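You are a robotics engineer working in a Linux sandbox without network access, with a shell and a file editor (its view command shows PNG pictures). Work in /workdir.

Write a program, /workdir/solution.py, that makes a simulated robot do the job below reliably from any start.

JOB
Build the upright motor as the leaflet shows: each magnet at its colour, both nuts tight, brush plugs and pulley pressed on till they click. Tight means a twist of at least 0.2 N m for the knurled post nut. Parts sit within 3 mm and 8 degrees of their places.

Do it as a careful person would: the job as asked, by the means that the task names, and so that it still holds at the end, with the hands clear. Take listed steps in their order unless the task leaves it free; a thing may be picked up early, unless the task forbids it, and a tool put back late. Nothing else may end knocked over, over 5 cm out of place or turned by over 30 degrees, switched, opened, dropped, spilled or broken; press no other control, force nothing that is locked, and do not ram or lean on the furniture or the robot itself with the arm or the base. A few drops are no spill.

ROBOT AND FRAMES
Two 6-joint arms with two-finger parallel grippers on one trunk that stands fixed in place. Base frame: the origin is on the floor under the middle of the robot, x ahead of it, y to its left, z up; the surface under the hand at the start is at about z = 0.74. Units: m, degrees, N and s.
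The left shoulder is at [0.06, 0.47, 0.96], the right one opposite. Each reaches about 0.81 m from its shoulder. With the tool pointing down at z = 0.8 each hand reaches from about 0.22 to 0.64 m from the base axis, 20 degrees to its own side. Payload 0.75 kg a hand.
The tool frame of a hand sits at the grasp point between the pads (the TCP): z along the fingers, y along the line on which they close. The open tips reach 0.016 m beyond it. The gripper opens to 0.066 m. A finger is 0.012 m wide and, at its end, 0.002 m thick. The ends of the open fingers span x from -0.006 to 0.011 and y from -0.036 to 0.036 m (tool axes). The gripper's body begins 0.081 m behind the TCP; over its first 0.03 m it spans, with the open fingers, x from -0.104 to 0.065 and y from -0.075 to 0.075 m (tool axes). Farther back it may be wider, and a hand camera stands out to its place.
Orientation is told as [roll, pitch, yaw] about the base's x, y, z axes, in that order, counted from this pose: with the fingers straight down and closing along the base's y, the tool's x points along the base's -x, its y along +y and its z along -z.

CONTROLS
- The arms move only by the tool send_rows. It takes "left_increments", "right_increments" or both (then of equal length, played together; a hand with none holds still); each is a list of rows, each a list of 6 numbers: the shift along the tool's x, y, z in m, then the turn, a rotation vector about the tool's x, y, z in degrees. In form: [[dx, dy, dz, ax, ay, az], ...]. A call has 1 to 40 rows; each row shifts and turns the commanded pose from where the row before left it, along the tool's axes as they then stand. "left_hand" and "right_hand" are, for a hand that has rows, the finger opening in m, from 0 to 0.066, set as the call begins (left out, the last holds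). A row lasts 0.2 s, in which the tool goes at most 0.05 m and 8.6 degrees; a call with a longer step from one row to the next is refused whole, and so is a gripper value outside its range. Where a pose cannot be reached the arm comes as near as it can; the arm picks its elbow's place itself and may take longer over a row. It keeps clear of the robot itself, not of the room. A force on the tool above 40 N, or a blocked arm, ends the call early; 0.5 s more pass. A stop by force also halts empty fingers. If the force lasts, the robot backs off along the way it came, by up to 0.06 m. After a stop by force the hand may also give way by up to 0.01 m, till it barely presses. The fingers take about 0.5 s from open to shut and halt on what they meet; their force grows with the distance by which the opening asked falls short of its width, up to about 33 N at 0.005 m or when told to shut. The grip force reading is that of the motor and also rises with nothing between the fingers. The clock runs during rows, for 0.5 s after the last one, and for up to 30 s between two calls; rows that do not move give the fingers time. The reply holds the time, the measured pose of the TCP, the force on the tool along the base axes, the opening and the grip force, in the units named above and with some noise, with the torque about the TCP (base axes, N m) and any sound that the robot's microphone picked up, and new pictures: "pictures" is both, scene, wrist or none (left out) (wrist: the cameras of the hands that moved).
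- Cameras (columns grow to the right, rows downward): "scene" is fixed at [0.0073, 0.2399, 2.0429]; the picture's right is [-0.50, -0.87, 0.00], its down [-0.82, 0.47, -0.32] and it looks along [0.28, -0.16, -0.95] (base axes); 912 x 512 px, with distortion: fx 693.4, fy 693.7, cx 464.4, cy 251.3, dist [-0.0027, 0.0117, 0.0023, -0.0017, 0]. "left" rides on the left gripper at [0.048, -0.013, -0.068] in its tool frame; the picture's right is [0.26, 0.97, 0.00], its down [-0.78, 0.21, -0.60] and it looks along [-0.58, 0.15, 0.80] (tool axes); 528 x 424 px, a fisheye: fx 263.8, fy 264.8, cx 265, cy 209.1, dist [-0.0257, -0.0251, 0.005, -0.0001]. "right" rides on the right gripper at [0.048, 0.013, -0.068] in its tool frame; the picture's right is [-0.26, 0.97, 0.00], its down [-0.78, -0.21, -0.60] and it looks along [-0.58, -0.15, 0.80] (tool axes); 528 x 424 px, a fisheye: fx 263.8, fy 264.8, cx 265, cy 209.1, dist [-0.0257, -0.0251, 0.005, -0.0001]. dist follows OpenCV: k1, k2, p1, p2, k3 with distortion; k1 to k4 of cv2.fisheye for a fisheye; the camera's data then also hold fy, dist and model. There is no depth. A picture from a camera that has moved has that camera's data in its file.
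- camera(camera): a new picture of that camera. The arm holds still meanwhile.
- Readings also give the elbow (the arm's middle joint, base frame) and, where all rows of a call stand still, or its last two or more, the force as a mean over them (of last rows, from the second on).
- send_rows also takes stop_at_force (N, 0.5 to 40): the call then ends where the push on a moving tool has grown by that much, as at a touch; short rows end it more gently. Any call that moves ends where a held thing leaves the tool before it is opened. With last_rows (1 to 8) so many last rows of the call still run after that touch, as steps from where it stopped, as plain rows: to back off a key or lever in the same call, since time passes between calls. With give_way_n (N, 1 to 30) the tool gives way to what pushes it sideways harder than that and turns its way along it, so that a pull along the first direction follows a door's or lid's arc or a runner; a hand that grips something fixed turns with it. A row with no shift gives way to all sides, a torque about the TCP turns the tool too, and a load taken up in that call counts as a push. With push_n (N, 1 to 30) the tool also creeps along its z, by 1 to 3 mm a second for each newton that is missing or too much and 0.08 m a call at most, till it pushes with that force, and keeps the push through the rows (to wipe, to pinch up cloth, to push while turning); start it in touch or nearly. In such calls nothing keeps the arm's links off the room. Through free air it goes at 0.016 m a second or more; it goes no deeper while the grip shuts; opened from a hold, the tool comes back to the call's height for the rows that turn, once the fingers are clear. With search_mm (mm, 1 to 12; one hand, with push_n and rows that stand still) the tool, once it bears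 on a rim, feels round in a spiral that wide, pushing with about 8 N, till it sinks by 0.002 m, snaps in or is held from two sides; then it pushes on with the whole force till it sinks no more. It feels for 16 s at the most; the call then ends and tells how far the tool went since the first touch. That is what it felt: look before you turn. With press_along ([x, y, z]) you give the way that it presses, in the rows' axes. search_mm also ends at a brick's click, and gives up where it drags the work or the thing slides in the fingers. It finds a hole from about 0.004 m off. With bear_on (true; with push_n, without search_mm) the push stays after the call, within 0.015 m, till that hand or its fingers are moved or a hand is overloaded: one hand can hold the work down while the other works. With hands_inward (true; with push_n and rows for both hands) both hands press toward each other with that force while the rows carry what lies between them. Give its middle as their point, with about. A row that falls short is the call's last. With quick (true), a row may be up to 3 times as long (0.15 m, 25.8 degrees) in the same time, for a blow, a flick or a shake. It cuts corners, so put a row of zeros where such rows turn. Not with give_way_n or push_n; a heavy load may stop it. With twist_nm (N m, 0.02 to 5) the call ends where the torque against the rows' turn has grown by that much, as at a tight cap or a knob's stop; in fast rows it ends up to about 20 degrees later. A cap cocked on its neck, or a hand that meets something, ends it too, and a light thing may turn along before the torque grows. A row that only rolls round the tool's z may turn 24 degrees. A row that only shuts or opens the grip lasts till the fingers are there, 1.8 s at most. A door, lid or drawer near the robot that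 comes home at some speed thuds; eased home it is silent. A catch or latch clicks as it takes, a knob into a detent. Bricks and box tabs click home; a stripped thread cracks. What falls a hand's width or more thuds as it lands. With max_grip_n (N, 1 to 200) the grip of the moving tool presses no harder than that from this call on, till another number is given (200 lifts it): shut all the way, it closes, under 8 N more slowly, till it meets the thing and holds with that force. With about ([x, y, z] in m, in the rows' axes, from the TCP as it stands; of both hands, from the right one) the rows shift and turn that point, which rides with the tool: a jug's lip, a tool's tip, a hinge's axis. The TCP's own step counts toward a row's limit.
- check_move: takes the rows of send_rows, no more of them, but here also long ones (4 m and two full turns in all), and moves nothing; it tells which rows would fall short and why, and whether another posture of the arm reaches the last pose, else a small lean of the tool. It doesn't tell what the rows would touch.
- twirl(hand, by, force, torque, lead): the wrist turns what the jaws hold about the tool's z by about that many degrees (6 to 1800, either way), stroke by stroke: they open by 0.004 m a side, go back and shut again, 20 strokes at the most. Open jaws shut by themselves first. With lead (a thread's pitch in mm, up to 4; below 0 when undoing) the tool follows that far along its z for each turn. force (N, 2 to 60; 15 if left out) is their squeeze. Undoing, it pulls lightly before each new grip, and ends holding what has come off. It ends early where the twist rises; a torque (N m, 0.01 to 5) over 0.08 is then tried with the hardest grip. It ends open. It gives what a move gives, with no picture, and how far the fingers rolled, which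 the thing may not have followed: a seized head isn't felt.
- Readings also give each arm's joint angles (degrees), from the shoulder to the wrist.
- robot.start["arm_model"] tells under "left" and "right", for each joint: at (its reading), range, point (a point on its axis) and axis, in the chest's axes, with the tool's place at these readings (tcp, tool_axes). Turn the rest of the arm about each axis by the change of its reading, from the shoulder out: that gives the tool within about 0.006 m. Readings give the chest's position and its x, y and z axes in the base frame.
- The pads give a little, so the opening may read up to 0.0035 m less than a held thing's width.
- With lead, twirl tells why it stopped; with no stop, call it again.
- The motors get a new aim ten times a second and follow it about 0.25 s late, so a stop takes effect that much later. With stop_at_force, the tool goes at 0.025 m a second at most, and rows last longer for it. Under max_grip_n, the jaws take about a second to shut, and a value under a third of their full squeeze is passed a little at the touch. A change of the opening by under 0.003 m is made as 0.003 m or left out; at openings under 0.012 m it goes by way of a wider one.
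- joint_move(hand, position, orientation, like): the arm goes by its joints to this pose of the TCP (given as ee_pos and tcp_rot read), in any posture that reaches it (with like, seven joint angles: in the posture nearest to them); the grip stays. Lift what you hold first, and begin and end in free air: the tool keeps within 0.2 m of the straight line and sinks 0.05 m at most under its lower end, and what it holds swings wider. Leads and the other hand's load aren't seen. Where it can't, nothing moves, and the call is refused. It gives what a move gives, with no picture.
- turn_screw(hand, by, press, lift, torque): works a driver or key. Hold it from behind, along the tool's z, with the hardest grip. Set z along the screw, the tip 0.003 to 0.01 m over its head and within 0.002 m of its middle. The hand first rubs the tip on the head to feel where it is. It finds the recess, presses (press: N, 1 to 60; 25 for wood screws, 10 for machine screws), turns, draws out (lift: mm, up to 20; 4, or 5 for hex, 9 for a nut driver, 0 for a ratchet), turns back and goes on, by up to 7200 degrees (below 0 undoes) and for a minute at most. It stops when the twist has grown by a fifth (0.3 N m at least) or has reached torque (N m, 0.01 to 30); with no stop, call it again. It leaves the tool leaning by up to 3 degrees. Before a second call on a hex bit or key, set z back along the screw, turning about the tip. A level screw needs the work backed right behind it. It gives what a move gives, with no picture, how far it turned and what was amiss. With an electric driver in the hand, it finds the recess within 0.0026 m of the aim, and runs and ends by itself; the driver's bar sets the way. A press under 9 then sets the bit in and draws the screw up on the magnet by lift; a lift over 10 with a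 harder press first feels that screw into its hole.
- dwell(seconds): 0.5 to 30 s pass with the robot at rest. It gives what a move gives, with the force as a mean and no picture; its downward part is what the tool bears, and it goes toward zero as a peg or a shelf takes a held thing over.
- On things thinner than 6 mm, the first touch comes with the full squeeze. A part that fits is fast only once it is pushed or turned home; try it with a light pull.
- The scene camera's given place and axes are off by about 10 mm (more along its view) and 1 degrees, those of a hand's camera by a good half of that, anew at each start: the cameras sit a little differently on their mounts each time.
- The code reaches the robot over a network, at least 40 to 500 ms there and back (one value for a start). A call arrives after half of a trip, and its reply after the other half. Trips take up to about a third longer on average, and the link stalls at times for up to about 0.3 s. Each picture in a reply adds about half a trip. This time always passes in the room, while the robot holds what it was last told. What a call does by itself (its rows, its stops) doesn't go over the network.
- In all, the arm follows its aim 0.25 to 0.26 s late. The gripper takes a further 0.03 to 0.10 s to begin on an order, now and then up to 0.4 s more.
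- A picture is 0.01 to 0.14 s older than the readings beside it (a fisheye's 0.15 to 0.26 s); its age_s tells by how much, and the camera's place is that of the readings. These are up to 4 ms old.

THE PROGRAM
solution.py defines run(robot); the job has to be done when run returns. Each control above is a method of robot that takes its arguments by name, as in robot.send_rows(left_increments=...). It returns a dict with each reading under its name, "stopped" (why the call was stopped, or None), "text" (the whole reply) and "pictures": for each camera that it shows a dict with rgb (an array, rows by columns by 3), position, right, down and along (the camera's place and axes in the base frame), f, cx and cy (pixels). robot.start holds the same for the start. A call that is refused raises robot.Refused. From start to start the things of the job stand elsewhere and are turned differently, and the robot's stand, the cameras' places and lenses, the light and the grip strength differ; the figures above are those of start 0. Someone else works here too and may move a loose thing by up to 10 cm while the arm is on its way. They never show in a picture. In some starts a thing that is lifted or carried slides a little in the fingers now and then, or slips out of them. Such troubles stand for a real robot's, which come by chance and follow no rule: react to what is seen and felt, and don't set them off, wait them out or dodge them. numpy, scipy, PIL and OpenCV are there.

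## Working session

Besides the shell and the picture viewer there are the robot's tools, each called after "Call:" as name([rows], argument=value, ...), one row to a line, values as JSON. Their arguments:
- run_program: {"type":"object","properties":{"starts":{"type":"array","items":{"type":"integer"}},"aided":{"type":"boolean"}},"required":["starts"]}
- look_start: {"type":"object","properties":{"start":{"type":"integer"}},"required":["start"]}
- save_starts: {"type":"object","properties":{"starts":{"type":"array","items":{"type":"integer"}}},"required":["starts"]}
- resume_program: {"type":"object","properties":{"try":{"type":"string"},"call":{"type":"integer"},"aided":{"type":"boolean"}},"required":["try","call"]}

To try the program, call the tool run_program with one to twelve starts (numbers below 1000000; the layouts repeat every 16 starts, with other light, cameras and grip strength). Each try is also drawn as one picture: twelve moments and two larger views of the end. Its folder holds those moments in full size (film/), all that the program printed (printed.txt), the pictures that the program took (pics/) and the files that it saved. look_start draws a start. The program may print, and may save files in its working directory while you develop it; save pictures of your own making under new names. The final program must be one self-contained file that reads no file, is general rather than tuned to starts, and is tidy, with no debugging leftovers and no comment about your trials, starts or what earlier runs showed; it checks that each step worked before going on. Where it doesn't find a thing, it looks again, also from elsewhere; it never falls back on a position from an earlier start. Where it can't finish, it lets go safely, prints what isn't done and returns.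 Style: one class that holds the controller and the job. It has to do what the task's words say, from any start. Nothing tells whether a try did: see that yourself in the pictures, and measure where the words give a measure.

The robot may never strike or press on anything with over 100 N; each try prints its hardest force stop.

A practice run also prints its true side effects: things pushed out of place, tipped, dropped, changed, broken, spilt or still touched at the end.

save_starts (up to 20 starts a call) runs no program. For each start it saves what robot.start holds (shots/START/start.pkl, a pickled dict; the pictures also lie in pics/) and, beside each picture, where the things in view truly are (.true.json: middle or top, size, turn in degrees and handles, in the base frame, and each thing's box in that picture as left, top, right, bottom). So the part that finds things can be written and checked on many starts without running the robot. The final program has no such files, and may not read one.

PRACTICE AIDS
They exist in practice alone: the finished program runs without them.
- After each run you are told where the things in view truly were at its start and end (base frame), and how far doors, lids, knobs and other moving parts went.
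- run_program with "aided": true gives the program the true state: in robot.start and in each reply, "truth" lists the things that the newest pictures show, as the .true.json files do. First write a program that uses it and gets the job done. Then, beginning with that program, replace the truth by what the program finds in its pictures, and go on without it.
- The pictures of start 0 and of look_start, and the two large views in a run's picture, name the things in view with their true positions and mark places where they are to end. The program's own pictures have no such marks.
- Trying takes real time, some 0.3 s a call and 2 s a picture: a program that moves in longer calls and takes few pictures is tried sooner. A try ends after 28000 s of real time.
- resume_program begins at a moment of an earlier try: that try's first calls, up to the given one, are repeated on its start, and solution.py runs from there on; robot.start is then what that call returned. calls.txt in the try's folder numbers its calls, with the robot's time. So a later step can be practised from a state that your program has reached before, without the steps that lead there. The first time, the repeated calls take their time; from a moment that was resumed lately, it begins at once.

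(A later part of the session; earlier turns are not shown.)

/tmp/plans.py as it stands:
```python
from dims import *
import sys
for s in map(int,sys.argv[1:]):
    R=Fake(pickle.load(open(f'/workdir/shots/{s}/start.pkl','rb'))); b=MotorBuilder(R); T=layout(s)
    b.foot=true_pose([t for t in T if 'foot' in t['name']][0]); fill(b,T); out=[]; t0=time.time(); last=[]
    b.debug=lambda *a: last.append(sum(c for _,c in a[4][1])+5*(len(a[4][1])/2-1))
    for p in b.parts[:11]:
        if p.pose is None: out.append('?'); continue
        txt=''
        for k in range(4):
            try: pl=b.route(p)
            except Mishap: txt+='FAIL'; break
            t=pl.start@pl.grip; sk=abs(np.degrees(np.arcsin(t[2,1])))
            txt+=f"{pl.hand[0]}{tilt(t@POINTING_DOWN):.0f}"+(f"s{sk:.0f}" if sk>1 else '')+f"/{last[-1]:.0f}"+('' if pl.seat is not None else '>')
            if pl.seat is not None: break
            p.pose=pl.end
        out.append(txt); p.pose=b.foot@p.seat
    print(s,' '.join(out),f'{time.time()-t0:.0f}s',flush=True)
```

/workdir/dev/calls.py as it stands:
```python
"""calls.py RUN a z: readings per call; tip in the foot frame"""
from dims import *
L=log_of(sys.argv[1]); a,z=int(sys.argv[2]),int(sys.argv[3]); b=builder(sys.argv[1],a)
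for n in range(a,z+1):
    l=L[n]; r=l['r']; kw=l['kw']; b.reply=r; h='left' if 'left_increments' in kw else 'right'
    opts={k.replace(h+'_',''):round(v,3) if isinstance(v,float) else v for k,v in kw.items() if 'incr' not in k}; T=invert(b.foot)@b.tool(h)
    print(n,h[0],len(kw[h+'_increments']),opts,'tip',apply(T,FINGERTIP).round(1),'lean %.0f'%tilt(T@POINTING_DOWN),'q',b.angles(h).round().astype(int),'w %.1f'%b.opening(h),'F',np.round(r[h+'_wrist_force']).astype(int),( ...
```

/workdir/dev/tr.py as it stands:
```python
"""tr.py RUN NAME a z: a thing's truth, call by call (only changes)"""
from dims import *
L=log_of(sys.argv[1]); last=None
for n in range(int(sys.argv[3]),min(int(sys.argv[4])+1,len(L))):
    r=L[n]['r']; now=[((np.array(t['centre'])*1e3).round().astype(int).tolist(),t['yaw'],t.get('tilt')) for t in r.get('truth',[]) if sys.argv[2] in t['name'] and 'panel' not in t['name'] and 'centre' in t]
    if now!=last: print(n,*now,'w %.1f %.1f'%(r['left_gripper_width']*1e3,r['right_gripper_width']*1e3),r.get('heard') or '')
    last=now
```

```bash
cd /workdir; ./py dev/calls.py 043_start135 470 486 | cut -c1-200; ./py dev/tr.py 043_start135 plug 470 490 | cut -c1-200;  ./py dev/calls.py 040_start96 596 610 | cut -c1-200; ./py dev/tr.py 040_start96 plug 596 612 | cut -c1-200; grep -A30 -i "at its end\|at the end" runs/040_start96/printed.txt | head -5
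```

```text
470 r 9 {'give_way_n': 30} tip [  0.1  15.2 113.5] lean 50 q [ 34  27 107  74  39  66] w 11.5 F [-1 -2  2]  
471 r 9 {'give_way_n': 30} tip [  2.5  16.6 115.4] lean 50 q [ 35  27 107  74  38  66] w 11.5 F [ 0 -1  2]  
472 r 9 {'give_way_n': 30} tip [  1.7  16.2 114.2] lean 50 q [ 35  27 107  75  38  65] w 11.5 F [1 0 2]  
473 r 1 {'pictures': 'wrist'} tip [  1.6  16.1 113.9] lean 50 q [ 35  27 107  75  38  65] w 11.5 F [0 0 2]  
474 r 9 {'give_way_n': 30} tip [  0.8  16.1 113. ] lean 50 q [ 35  27 108  75  38  65] w 11.5 F [0 0 2]  
475 r 9 {'give_way_n': 30} tip [  1.5  16.7 101.7] lean 50 q [ 35  29 108  77  38  63] w 11.5 F [ 0 -1  2]  
476 r 6 {} tip [ 1.  16.9 91.1] lean 50 q [ 35  30 108  78  37  60] w 11.5 F [1 0 3]  
477 r 3 {} tip [ 1.3 16.8 88.9] lean 50 q [ 35  31 108  79  37  60] w 11.5 F [0 0 7]  
478 r 3 {} tip [ 1.5 17.1 88.7] lean 50 q [ 35  31 108  79  37  59] w 11.5 F [ 0 -1 13]  
479 r 3 {} tip [ 1.5 16.9 87.9] lean 50 q [ 35  31 108  79  37  60] w 11.5 F [-2 -2 18]  snap
480 r 2 {} tip [ 0.7 17.3 89.1] lean 50 q [ 35  30 108  79  37  59] w 11.5 F [2 1 1]  pop
481 r 4 {'hand': 0.039} tip [-1.3 15.9 87.9] lean 49 q [ 35  30 108  78  37  60] w 39.4 F [-1 -1  0]  
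482 r 9 {} tip [ -5.   14.5 110.6] lean 49 q [ 35  27 108  73  39  67] w 39.4 F [ 0  0 -4]  
483 r 1 {'pictures': 'wrist'} tip [ -4.9  14.7 111. ] lean 49 q [ 35  27 108  73  39  67] w 39.4 F [-1  1 -4]  
484 r 3 {} tip [ -9.8  12.6 131.2] lean 48 q [ 35  24 107  67  41  73] w 39.4 F [ 0  0 -4]  
485 r 35 {'hand': 0.066} tip [ 49.4 -89.7  58.5] lean 10 q [ 34  32  93   9  46 -54] w 65.9 F [0 1 2]  
486 r 1 {'pictures': 'wrist'} tip [ 49.3 -89.9  58.3] lean 10 q [ 34  32  93   9  46 -54] w 65.9 F [0 1 3]  
470 ([398, -79, 847], -72.0, 1) ([444, -195, 746], -99.0, 90) w 54.4 11.5 
471 ([401, -77, 849], -73.0, 1) ([444, -195, 746], -99.0, 90) w 54.4 11.5 
472 ([400, -78, 848], -73.0, 1) ([444, -195, 746], -99.0, 90) w 54.4 11.5 
473 ([399, -78, 848], -73.0, 1) ([444, -195, 746], -99.0, 90) w 54.4 11.5 
474 ([399, -78, 847], -73.0, 1) ([444, -195, 746], -99.0, 90) w 54.4 11.5 
475 ([399, -77, 835], -73.0, 1) ([444, -195, 746], -99.0, 90) w 54.4 11.5 
476 ([399, -77, 825], -73.0, 1) ([444, -195, 746], -99.0, 90) w 54.4 11.5 
477 ([399, -77, 823], -73.0, 1) ([444, -195, 746], -99.0, 90) w 54.4 11.5 
479 ([399, -77, 822], -73.0, 1) ([444, -195, 746], -99.0, 90) w 54.4 11.5 snap
480 ([399, -77, 823], -73.0, 1) ([444, -195, 746], -99.0, 90) w 54.4 11.5 pop
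481 ([399, -77, 823], -74.0, 0) ([444, -195, 746], -99.0, 90) w 54.4 39.4 
490 ([399, -77, 823], -74.0, 0) ([444, -195, 746], -12.0, 90) w 54.4 11.5 
596 l 9 {'give_way_n': 30} tip [  0.7 -15.7 112.3] lean 59 q [-37  33 105 -90  43 -51] w 11.4 F [-3  2  1]  
597 l 1 {'pictures': 'wrist'} tip [  0.7 -15.8 112.3] lean 59 q [-36  33 105 -89  43 -51] w 11.4 F [-2  2  3]  
598 l 9 {'give_way_n': 30} tip [  1.2 -16.  113. ] lean 59 q [-36  33 105 -90  43 -51] w 11.4 F [-2  2  2]  
599 l 9 {'give_way_n': 30} tip [  0.7 -16.3 101.2] lean 59 q [-37  34 105 -91  43 -49] w 11.4 F [-2  2  3]  
600 l 6 {} tip [  0.9 -16.6  91.1] lean 60 q [-37  36 105 -93  44 -46] w 11.4 F [-4  4  7]  
601 l 3 {} tip [  1.1 -16.7  91. ] lean 60 q [-37  36 105 -93  44 -46] w 11.4 F [-2  3 10]  
602 l 3 {} tip [  1.1 -16.7  90.8] lean 60 q [-37  36 105 -93  44 -46] w 11.4 F [-4  6 17]  
603 l 3 {} tip [  1.2 -16.7  90.6] lean 60 q [-37  36 105 -93  43 -46] w 11.4 F [-7  7 23]  
604 l 3 {} tip [  1.1 -16.4  89.9] lean 59 q [-37  36 105 -93  43 -45] w 11.6 F [-5  9 29]  snap
605 l 2 {} tip [  0.6 -16.4  91.3] lean 60 q [-37  36 105 -93  44 -46] w 11.4 F [-2  1  4]  pop
606 l 4 {'hand': 0.039} tip [  0.7 -15.9  90.5] lean 60 q [-36  36 105 -93  44 -46] w 39.3 F [-1  0  2]  
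607 l 9 {} tip [ -1.2 -14.6 110.3] lean 59 q [-36  33 105 -88  43 -53] w 39.3 F [-1 -1 -4]  
608 l 1 {'pictures': 'wrist'} tip [ -1.  -14.8 110.7] lean 59 q [-36  33 105 -88  43 -53] w 39.3 F [-1  0 -4]  
609 l 40 {} tip [-93.8 286.2 231.5] lean 13 q [-17 -14 120 -11  71 -11] w 39.3 F [ 4 -2  0]  
610 l 6 {} tip [-113.5  353.1  244.2] lean 2 q [-13 -21 123   1  76  -1] w 39.3 F [ 4 -1  1]  
596 ([397, 46, 844], 76.0, 0) ([398, 75, 822], -106.0, 0) w 11.4 39.3 
598 ([398, 46, 845], 76.0, 0) ([398, 75, 822], -106.0, 0) w 11.4 39.3 
599 ([398, 46, 833], 76.0, 0) ([398, 75, 822], -106.0, 0) w 11.4 39.3 
600 ([397, 45, 823], 76.0, 1) ([398, 75, 822], -106.0, 0) w 11.4 39.3 
601 ([397, 45, 823], 75.0, 1) ([398, 75, 822], -106.0, 0) w 11.4 39.3 
604 ([397, 46, 822], 75.0, 1) ([398, 75, 822], -106.0, 0) w 11.6 39.3 snap
605 ([397, 46, 823], 75.0, 0) ([398, 75, 822], -106.0, 0) w 11.4 39.3 pop
```

```bash
cd /workdir; grep -h MISHAP runs/03[5-8]*/debug.txt runs/04[023]*/debug.txt | cut -d' ' -f3- | sed 's/left\|right\|red\|blue//g' | sort | uniq -c | sort -rn; cat src/c_vision.py
```

```text
      9 the  nut is not tight
      5 the ring is nowhere to be seen
      5 the  plug is not where it was
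      5 no arm can take the bridge to its place
      5 no arm can take the  plug to its place
      3 the bridge was not gripped well
      3 the  plug was not gripped well
      3 the  nut is not between the fingers any more
      2 the bridge is not between the fingers any more
      2 the bridge does not go in
      2 the  nut is not where it was
      2 the  nut is not on its seat
      1 the ring is not where it was
      1 the ring is not between the fingers any more
      1 the pulley is not where it was
      1 the pulley does not go in
      1 the fingers have slipped off the  nut
      1 the collar is not where it was
      1 the bridge is not where it was
      1 the armature is not between the fingers any more
      1 the armature does not go in
      1 the  plug has turned between the fingers
      1 the  nut was not gripped well
      1 the  arm was stopped in row 1 ( hand): the force on the tool passed its limit at 40 N (the readings are from after the stop); the commanded pose is now the measu one
# ------------------------------------------------------------------ vision

CELL, MARGIN = 1.5, 48


def make_view(picture):
    """A hand camera's picture, with its pose and the (body, pose) pairs that stand in front of it."""
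    smooth = cv2.GaussianBlur(picture['rgb'].astype(np.float32), (0, 0), 0.6)
    return Record(lens=picture, smooth=smooth, camera=np.eye(4), obstacles=[])


def project(view, points):
    lens, p = view.lens, apply(invert(view.camera), points)
    k, off_axis = lens['dist'], length(p[..., :2]) + 1e-12
    angle = np.minimum(np.arctan2(off_axis, p[..., 2]), 1.3)
    a = angle * angle
    scale = angle * (1 + a * (k[0] + a * (k[1] + a * (k[2] + a * k[3])))) / off_axis
    return np.stack([lens['f'] * p[..., 0] * scale + lens['cx'], lens['fy'] * p[..., 1] * scale + lens['cy']], -1)


def in_picture(view, pixels, margin=4):
    rows, columns = view.smooth.shape[:2]
    u, v = pixels[..., 0], pixels[..., 1]
    return ((u > margin) & (v > margin) & (u < columns - 1 - margin) & (v < rows - 1 - margin)
            & (np.hypot(u - view.lens['cx'], v - view.lens['cy']) < view.lens['f'] - 4 - margin))


def in_sight(view, points, others=(), pad=0.4):
    seen = in_picture(view, project(view, points))
    for body, pose in [*view.obstacles, *others]:
        back = invert(pose)
        seen[seen] = ~hidden(body, apply(back, points[seen]), apply(back, view.camera[:3, 3]), pad)
    return seen


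def colours_at(view, pixels):
    grid = pixels.reshape(len(pixels), -1, 2).astype(np.float32)
    found = cv2.remap(view.smooth, grid[..., 0], grid[..., 1], cv2.INTER_LINEAR, borderMode=cv2.BORDER_REPLICATE)
    return found.reshape(*pixels.shape[:-1], 3)


def visible_edges(view, body, pose, others=()):
    """Points on the edges in sight, their pixels, their normals in the picture and their weights."""
    eye = apply(invert(pose), view.camera[:3, 3])
    edges = outline(body, eye)
    edges = edges[~hidden(body, edges[:, :3], eye)]
    edges = edges[in_sight(view, apply(pose, edges[:, :3]), others)]
    points = apply(pose, edges[:, :3])
    pixels = project(view, points)
    along = (project(view, points + 0.05 * edges[:, 3:6] @ pose[:3, :3].T) - pixels) / 0.05
    scale = length(along) + 1e-9
    return points, pixels, along[:, ::-1] * [1, -1] / scale[:, None], edges[:, 6] * np.minimum(scale / 1.5, 1)


def hue_first(colours):
    return (colours - 0.75 * colours.mean(-1, keepdims=True)).astype(np.float32)


def nearest_edges(view, pixels, normals, reach, vivid=False):
    """Distance along each normal to the best edge in the picture, and that edge's strength."""
    steps = np.arange(-reach - 1.5, reach + 1.51, 0.5)
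    across = pixels[:, None] + steps[None, :, None] * normals[:, None]
    profile = sum(colours_at(view, across + k * (normals[:, ::-1] * [-1, 1])[:, None]) for k in (-1, 0, 1)) / 3
    profile = hue_first(profile) if vivid else profile
    slope, steps = length(profile[:, 4:] - profile[:, :-4]) / 2, steps[2:-2]
    middle = slope[:, 1:-1]
    peak = (middle >= slope[:, :-2]) & (middle > slope[:, 2:]) & (middle > 3)
    merit = np.where(peak, np.minimum(middle, 30) ** 0.7 * np.exp(-0.5 * (steps[1:-1] / (0.7 * reach)) ** 2), 0)
    i, k = np.arange(len(pixels)), merit.argmax(1) + 1
    a, b, c = slope[i, k - 1], slope[i, k], slope[i, k + 1]
    distance = steps[k] + np.clip(0.25 * (a - c) / np.minimum(a - 2 * b + c, -1e-6), -0.25, 0.25)
    return distance, np.where(merit.max(1) > 0, b, 0)


def edge_maps(view, blur, vivid):
    """Edge strength in eight directions, blurred by so many pixels."""
    image = hue_first(view.smooth) if vivid else view.smooth
    gx, gy = (cv2.Sobel(image, cv2.CV_32F, *order, scale=1 / 8) for order in ((1, 0), (0, 1)))
    xx, yy, xy = (gx * gx).sum(2), (gy * gy).sum(2), (gx * gy).sum(2)
    strength = np.sqrt(xx + yy)
    strength = np.clip((strength - 1.5) / (strength + 6), 0, 1)
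    maps = [(strength * (np.maximum(((xx - yy) * c + 2 * xy * s) / (xx + yy + 1e-6), 0) ** 2 - 0.2))
            for c, s in (polar(1, 45 * k).astype(np.float32) for k in range(8))]
    return np.stack([cv2.GaussianBlur(m, (0, 0), blur) for m in maps])


def search(view, body, poses, shifts, blur, others=(), samples=100):
    """Each of the poses under the shift that matches the picture best, the best match first."""
    maps, matches = edge_maps(view, blur, body[0].vivid), []
    for pose in poses:
        found, scores = visible_edges(view, body, pose, others), np.zeros(len(shifts))
        if len(found[0]) > 5:
            stride = -(-len(found[0]) // samples)
            points, _, normals, weights = (a[::stride] for a in found)
            way = np.round(np.arctan2(normals[:, 1], normals[:, 0]) * 8 / np.pi).astype(int) % 8
            pixels = project(view, points + shifts[:, None])
            inside = in_picture(view, pixels)
            u, v = np.moveaxis(np.where(inside[..., None], pixels + 0.5, 0).astype(int), -1, 0)
            scores = (maps[way, v, u] * inside) @ weights / (weights.sum() + 5 / stride)
        matches.append((scores.max(), shift(*shifts[scores.argmax()]) @ pose))
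    return [pose for _, pose in sorted(matches, key=lambda match: -match[0])]


def fit(views, body, pose, spread, others=(), frame=None, prior=None, reaches=(4, 3, 2, 2)):
    """Fits a body's edges to the pictures. Spread is how far it may lie from the prior, along and about the frame.

    The result tells the pose, the share of the edges that were found there, and the weight of those in sight.
    """
    prior = pose if prior is None else prior
    frame = prior if frame is None else frame
    back, stiffness = invert(frame), 1 / np.square(spread, dtype=float)
    state = to_six(back @ pose @ invert(prior) @ frame)
    result = Record(pose=pose, support=0.0, seen=0.0)
    for reach in reaches:
        rows = [np.zeros((0, 9))]
        for view in views:
            points, pixels, normals, weights = visible_edges(view, body, result.pose, others)
            if len(points):
                gain = np.stack([((project(view, points + 0.05 * axis) - pixels) * normals).sum(1) / 0.05
                                 for axis in frame[:3, :3].T], 1)
                rows.append(np.c_[gain, np.radians(np.cross(apply(back, points) - state[:3], gain)),
                                  np.transpose(nearest_edges(view, pixels, normals, reach, body[0].vivid)), weights])
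        rows = np.vstack(rows)
        if len(rows) < 6:
            return Record(pose=result.pose, support=0.0, seen=0.0)
        gain, (distance, strength, weights) = rows[:, :6], rows[:, 6:].T
        step = np.zeros(6)
        for scale in reach / np.arange(1, 5):
            trust = weights * np.minimum(strength, 16) / 16 / (1 + ((distance - gain @ step) / scale) ** 2)
            step = np.linalg.solve(gain.T @ (gain * trust[:, None]) + np.diag(stiffness),
                                   gain.T @ (trust * distance) - stiffness * state)
        state = to_six(shift(*(state[:3] + step[:3])) @ from_six([0, 0, 0, *step[3:]]) @ from_six([0, 0, 0, *state[3:]]))
        matched = (strength > 4) * np.exp(-((distance - gain @ step) / 1.1) ** 4)
        result = Record(pose=frame @ from_six(state) @ back @ prior, support=weights @ matched / weights.sum(),
                        seen=weights.sum())
    return result


def best_fit(views, body, poses, spread, others=(), **options):
    return max((fit(views, body, pose, spread, others, **options) for pose in poses),
               key=lambda found: found.support * found.seen / (found.seen + 10))


def table_map(view, corner, size, cell, height):
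    """The picture laid onto a level plane: log colours by cell, and which cells are in sight."""
    x, y = np.meshgrid(*(corner[i] + cell * np.arange(size[i]) for i in (0, 1)), indexing='ij')
    points = np.stack([x, y, np.full(x.shape, height)], -1)
    coarse = points[1::3, 1::3]
    seen = in_sight(view, coarse.reshape(-1, 3), pad=1.5).reshape(coarse.shape[:2]).astype(np.float32)
    return np.log(colours_at(view, project(view, points)) + 6), cv2.resize(seen, x.shape[::-1]) > 0.99


def edge_plan(views, corner, size, height):
    """The pictures' edges laid onto a level plane and averaged, as complex numbers with twice their direction."""
    total, count = 0, 0.3
    for view in views:
        image, seen = table_map(view, corner, size, CELL, height)
        slopes = cv2.Sobel(image, cv2.CV_32F, 0, 1, scale=1 / 8) + 1j * cv2.Sobel(image, cv2.CV_32F, 1, 0, scale=1 / 8)
        edges, eye = (slopes ** 2).sum(-1), view.camera[:3, 3] - [*corner, height]
        squares = np.add.outer(*((CELL * np.arange(size[i]) - eye[i]) ** 2 for i in (0, 1))) + eye[2] ** 2
        weight = (seen * (250 ** 2 / squares) ** 2).astype(np.float32)
        total, count = total + weight * edges / (np.abs(edges) + 0.1 ** 2), count + weight
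    return np.pad(total / count, MARGIN)


def match_on_plan(plan_at, body, pose):
    """How well a body's edges, seen from above, match the plans when it is shifted to each of their cells."""
    eye = apply(invert(pose), [0, 0, 1e4])
    edges = outline(body, eye)
    edges = edges[~hidden(body, edges[:, :3], eye)]
    ways = edges[:, 3:6] @ pose[:2, :3].T @ [1, 1j]
    level = np.flatnonzero(np.abs(ways) > 0.7)
    level, total = level[::len(level) // 60 + 1], 0
    for (x, y, z), way in zip(apply(pose, edges[level, :3]), ways[level]):
        plan, (i, j) = plan_at(2 * round(z / 2)), np.round([x / CELL, y / CELL]).astype(int) + MARGIN
        total = total - (plan[i:i - 2 * MARGIN, j:j - 2 * MARGIN] * np.complex64(way.conjugate() ** 2)).real
    return total / len(level)


def tint(view, body, pose, others=()):
    """A body's colour against the table around it, in logs; None where too little of it is in sight."""
    skin, eye = skin_of(body), apply(invert(pose), view.camera[:3, 3])
    middle = skin.mean(0)
    points = apply(pose, skin + (middle - skin) / length(middle - skin)[:, None] * 0.9)
    points = points[in_sight(view, points, others) & ~hidden(body, skin, eye)]
    around = apply(pose, middle) * [1, 1, 0] + lattice((100, 100, 0), (10, 10, 1)) + [0, 0, apply(pose, skin)[:, 2].min()]
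    around = around[in_sight(view, around, others)]
    if min(len(points), len(around)) > 12:
        return np.subtract(*(np.median(np.log(colours_at(view, project(view, p)) + 6), 0) for p in (points, around)))
    return None


def foot_pattern(yaw, cell):
    """The foot from above, in log colours against the table."""
    span = int(84 / cell)
    x, y, _ = np.moveaxis(apply(turn('z', -yaw), cell * lattice((span, span, 0), (1, 1, 1))), -1, 0)
    pattern = np.ones((len(x), 3))
    pattern[(abs(x) < 45) & (abs(y) < 65)] = 0.4, 0.63, 0.77
    pattern[np.hypot(x, y) < 25] = 0.35
    pattern[np.hypot(x + 25, y - 45) < 12] = 1.1, 0.42, 0.5
    pattern[np.hypot(x + 25, y + 45) < 12] = 0.35, 0.55, 1.3
    pattern[(abs(x + 37) < 5) & (abs(y) < 26)] = 0.95, 0.85, 0.5
    return np.log(pattern).reshape(2 * span + 1, 2 * span + 1, 3)


def spot_motor(view, body, table, riders):
    """Finds the motor anywhere on the table, in a picture whose pose may be some degrees off. Riders hide bits of it."""
    corner, cell = np.array([120.0, -450.0]), 3.0
    image, seen = table_map(view, corner, (220, 300), cell, table + PLATE_TOP)
    image[~seen] = np.median(image[seen], 0)
    guesses, results = [], []
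    for yaw in range(0, 360, 10):
        pattern = hue_first(foot_pattern(yaw, cell))
        match = cv2.matchTemplate(hue_first(image), pattern, cv2.TM_CCOEFF_NORMED)
        at = np.unravel_index(match.argmax(), match.shape)
        guesses.append((match.max(), shift(*(corner + cell * np.add(at, len(pattern) // 2)), table) @ turn('z', yaw)))
    for _, guess in sorted(guesses, key=lambda found: -found[0])[:4]:
        sight = (guess[:3, 3] - view.camera[:3, 3]) / length(guess[:3, 3] - view.camera[:3, 3])
        shifts = (lattice((7, 7, 0), (1.4, 1.4, 1))[None] + np.outer(np.arange(-24, 25, 6), sight)[:, None]).reshape(-1, 3)
        poses = [guess @ from_six([0, 0, 0, *angles]) for angles in lattice((4, 4, 6), (4, 4, 3))]
        pose = search(view, body, poses, shifts, 1.5, [(rider, guess @ seat) for rider, seat in riders], samples=70)[0]
        results.append(fit_motor(view, body, pose, 5, [(rider, pose @ seat) for rider, seat in riders]))
        if results[-1].support > 0.75:
            break
    return max(results, key=lambda found: found.support)


def fit_motor(view, body, pose, doubt, others):
    """Fits the motor from a pose that is off by about so many mm."""
    pose = search(view, body, [pose], lattice((doubt,) * 3, (doubt / 5,) * 3), 1.2, others)[0]
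    return fit([view], body, pose, [doubt] * 3 + [doubt / 2] * 3, others, reaches=(4, 3, 3, 2, 2))


def locate_camera(picture, nominal, opening):
    """The camera's true pose on the tool, from where the fingers appear in its picture."""
    view, body = make_view(picture), fingers(opening)
    pose = search(view, body, [invert(nominal)], lattice((18,) * 3, (1.2,) * 3), 2.0, samples=70)[0]
    found = fit([view], body, pose, [10] * 3 + [1.5] * 3, frame=np.eye(4), prior=invert(nominal), reaches=(6, 4, 3, 2, 2))
    return invert(found.pose)
```

```bash
cd /workdir; for r in 037_start13 037_start29 037_start45 038_start77 043_start141; do echo "== $r"; grep -n "route.*plug\|at grasp\|felt\|shut\|MISHAP" runs/$r/debug.txt | awk '/route.*plug/{p=5} p>0{print; p--}' | cut -d: -f2- | cut -c1-210 | head -22; done
```

```text
== 037_start13
85 route left plug [('r', 15.7), ('r', 6.7)] 42.74 60.0 13
95 at grasp [-0.6  -0.   -0.19 -0.29  0.37 -0.05] 0.4 4.59 18.2 [-10.4, -7.7, 4.9]
96 felt 0.31 [-9.4, -9.1, 7.2]
97 shut 11.2 32.9 [-9.0, -8.5, 5.6]
107 route right plug [('l', 4.5), ('l', 0.6), ('l', 3.4), ('l', 2.8)] 18.8 10.0 13
117 at grasp [ 0.07  1.31 -0.72 -0.41 -0.02  0.09] 0.31 3.86 24.6 [-9.3, 10.9, 7.8]
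118 felt 0.31 [-11.9, 12.0, 10.5]
119 shut 11.5 32.9 [-3.7, 4.3, 6.0]
== 037_start29
65 route left plug [('l', 4.5), ('l', 0.6), ('l', 3.4), ('l', 2.8)] 18.8 10.0 13
72 at grasp [ 0.85 -0.32 -0.5  -0.09  0.27 -0.32] 0.42 3.84 24.0 [-8.4, 9.0, 8.7]
73 felt 0.32 [-12.8, 13.1, 12.0]
74 shut 11.5 33.2 [-7.5, 8.0, 7.8]
83 route right plug [('r', 15.1), ('r', 5.8)] 42.74 60.0 13
92 at grasp [ 0.8  -0.63 -1.02 -0.57 -0.06 -0.37] 0.07 4.47 18.5 [-10.3, -8.9, 6.9]
93 felt 0.17 [-9.6, -7.8, 7.8]
94 shut 11.5 32.8 [-8.7, -7.8, 6.2]
== 037_start45
64 route left plug [('l', 4.5), ('l', 0.6), ('l', 3.4), ('l', 2.8)] 18.8 10.0 13
72 at grasp [ 0.65 -0.2  -0.15  0.38  0.12  0.2 ] 0.09 4.12 23.9 [-3.4, 3.6, 5.4]
73 felt 0.09 [-3.3, 2.0, 7.8]
74 shut 11.4 32.9 [0.4, -0.9, 5.0]
83 route right plug [('r', 15.3), ('r', 5.8)] 42.74 60.0 13
96 at grasp [-1.42  0.37 -0.25 -0.11  0.11 -0.09] 0.98 4.55 17.9 [-8.6, -7.7, 3.6]
97 felt 0.18 [-6.7, -6.1, 5.1]
98 shut 10.9 33.2 [-3.3, -3.3, 2.8]
== 038_start77
451 route left plug [('r', 15.4), ('r', 1.2), ('l', 3.9), ('l', 3.5)] 42.74 30.0 13
464 at grasp [-0.82 -0.34 -0.07  0.15 -0.04 -0.04] 0.22 4.47 18.3 [-8.8, -8.4, 4.5]
465 felt -0.09 [-10.0, -8.3, 6.9]
466 shut 11.4 32.8 [-4.7, -4.7, 3.3]
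474 route left plug [('l', 3.8), ('l', 3.5)] 50.0 40.0 13
484 at grasp [ 0.33 -0.41 -0.85  0.22 -0.01  0.25] 0.29 -1.0 38.7 [-3.3, 7.8, 3.2]
485 shut 11.4 32.8 [-3.8, 6.7, 4.0]
503 route right plug [('r', 1.3), ('r', 1.6), ('l', 3.8), ('l', 3.8)] 30.0 30.0 13
512 at grasp [ 0.41  1.78  0.69 -0.06 -0.28  0.09] -0.8 -0.28 39.0 [-5.9, -5.2, 4.7]
513 shut 11.4 32.8 [-6.0, -8.1, 5.4]
523 route right plug [('l', 3.8), ('l', 3.8)] 40.0 50.03 13
532 at grasp [-0.35  0.03 -0.47  0.03  0.02  0.12] 0.59 -1.16 39.0 [-4.3, 4.6, 5.1]
533 shut 11.4 32.9 [-4.1, 5.0, 3.3]
566 at grasp [ 0.93  1.12  0.44 -0.11  0.07  0.12] -0.66 0.63 53.4 [-6.2, -5.2, 5.8]
567 shut 26.1 33.4 [-5.9, -5.9, 4.7]
== 043_start141
432 route left plug [('r', 1.3), ('r', 1.6), ('l', 4.9), ('l', 6.4)] 30.0 30.0 13
441 at grasp [-0.22  1.22  0.03 -0.07 -0.37  0.01] 0.08 0.3 39.0 [-8.2, -9.6, 5.7]
442 shut 11.6 33.3 [-6.2, -6.9, 4.8]
451 route left plug [('l', 4.9), ('l', 6.4)] 45.0 45.0 13
461 at grasp [-0.57  0.31 -0.27 -0.5   0.19  0.21] 0.59 -0.93 39.1 [-5.1, 6.7, 7.0]
462 shut 11.4 33.0 [-4.0, 4.2, 5.4]
495 route right plug [('r', 15.7), ('r', 1.5), ('l', 2.5), ('l', 4.0)] 42.74 30.0 13
509 at grasp [-0.38 -0.42 -0.14  0.03  0.14  0.04] 0.05 4.65 18.1 [-7.0, -5.7, 2.6]
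510 felt 0.35 [-3.3, -4.4, 2.2]
511 shut 0.0 25.6 [-2.8, -3.1, 1.6]
512 MISHAP the right plug was not gripped well
```

```bash
cd /workdir; cat dev/plans.py dev/farpicks.py; ./py dev/plans.py 13 12 2>&1 | cut -c1-200
```

```text
from dims import *
import sys
for s in map(int,sys.argv[1:]):
    b=blank(pickle.load(open(f'/workdir/shots/{s}/start.pkl','rb'))); T=layout(s)
    b.foot=true_pose([t for t in T if 'foot' in t['name']][0]); fill(b,T); out=[]; t0=time.time(); last=[]
    b.debug=lambda *a: last.append(sum(c for _,c in a[4][1])+5*(len(a[4][1])/2-1))
    for p in list(b.parts.values())[:11]:
        if p.pose is None: out.append('?'); continue
        txt=''
        for k in range(4):
            try: pl=b.plan_carry(p)
            except RuntimeError: txt+='FAIL'; break
            t=pl.start@pl.grip; sk=abs(np.degrees(np.arcsin(t[2,1])))
            txt+=f"{pl.hand[0]}{tilt(t@POINTING_DOWN):.0f}"+(f"s{sk:.0f}" if sk>1 else '')+f"/{last[-1]:.0f}"+('' if pl.seat is not None else '>')
            if pl.seat is not None: break
            p.pose=pl.end
        out.append(txt); p.pose=b.foot@p.seat; p.fitted=True
    print(s,' '.join(out),f'{time.time()-t0:.0f}s',flush=True)
import sys, traceback
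sys.path.insert(0, '/workdir/dev')
from rig import Logged, instrument
import motor

def run(robot):
    R = Logged(robot)
    try:
        b = motor.MotorBuilder(R)
        instrument(b, R)
        b.get_bearings()
        for name in ('bridge','left plug','right plug'):
            part=b.parts[name]
            for k in range(3):
                try:
                    b.empty_hands(); b.find(part)
                    plan=b.route(part,part.kind.rests[0])
                    if not plan: print(name,'no plan'); break
                    b.pick(part,plan)
                    b.set_down(plan.hand, plan.end @ plan.swing if plan.seat is None else b.place_for(plan.hand))
                    print(name,'ok',k); break
                except RuntimeError as e:
                    print(name,e); b.debug('MISHAP',None,None,None,e)
        print('time', R.log[-1]['r']['time_s'], 'calls', len(R.log))
    except Exception:
        traceback.print_exc(file=sys.stdout)
    finally:
        R.save()
13 l5/0 l15/3 l5/3 l10/0 l10/2 l10s10/12>l10/1 l0/0 l20/2 r20/19>l45/11 r43s32/61 r15/6>l10/0 18s
12 l20/2 l0/9>r0/3 r15/3 l25/3 r10/2 r35/21>r25/3 r15/2 r0/0 r21s8/15>r40/7 r0/11>l40/6 r10/1 23s
```

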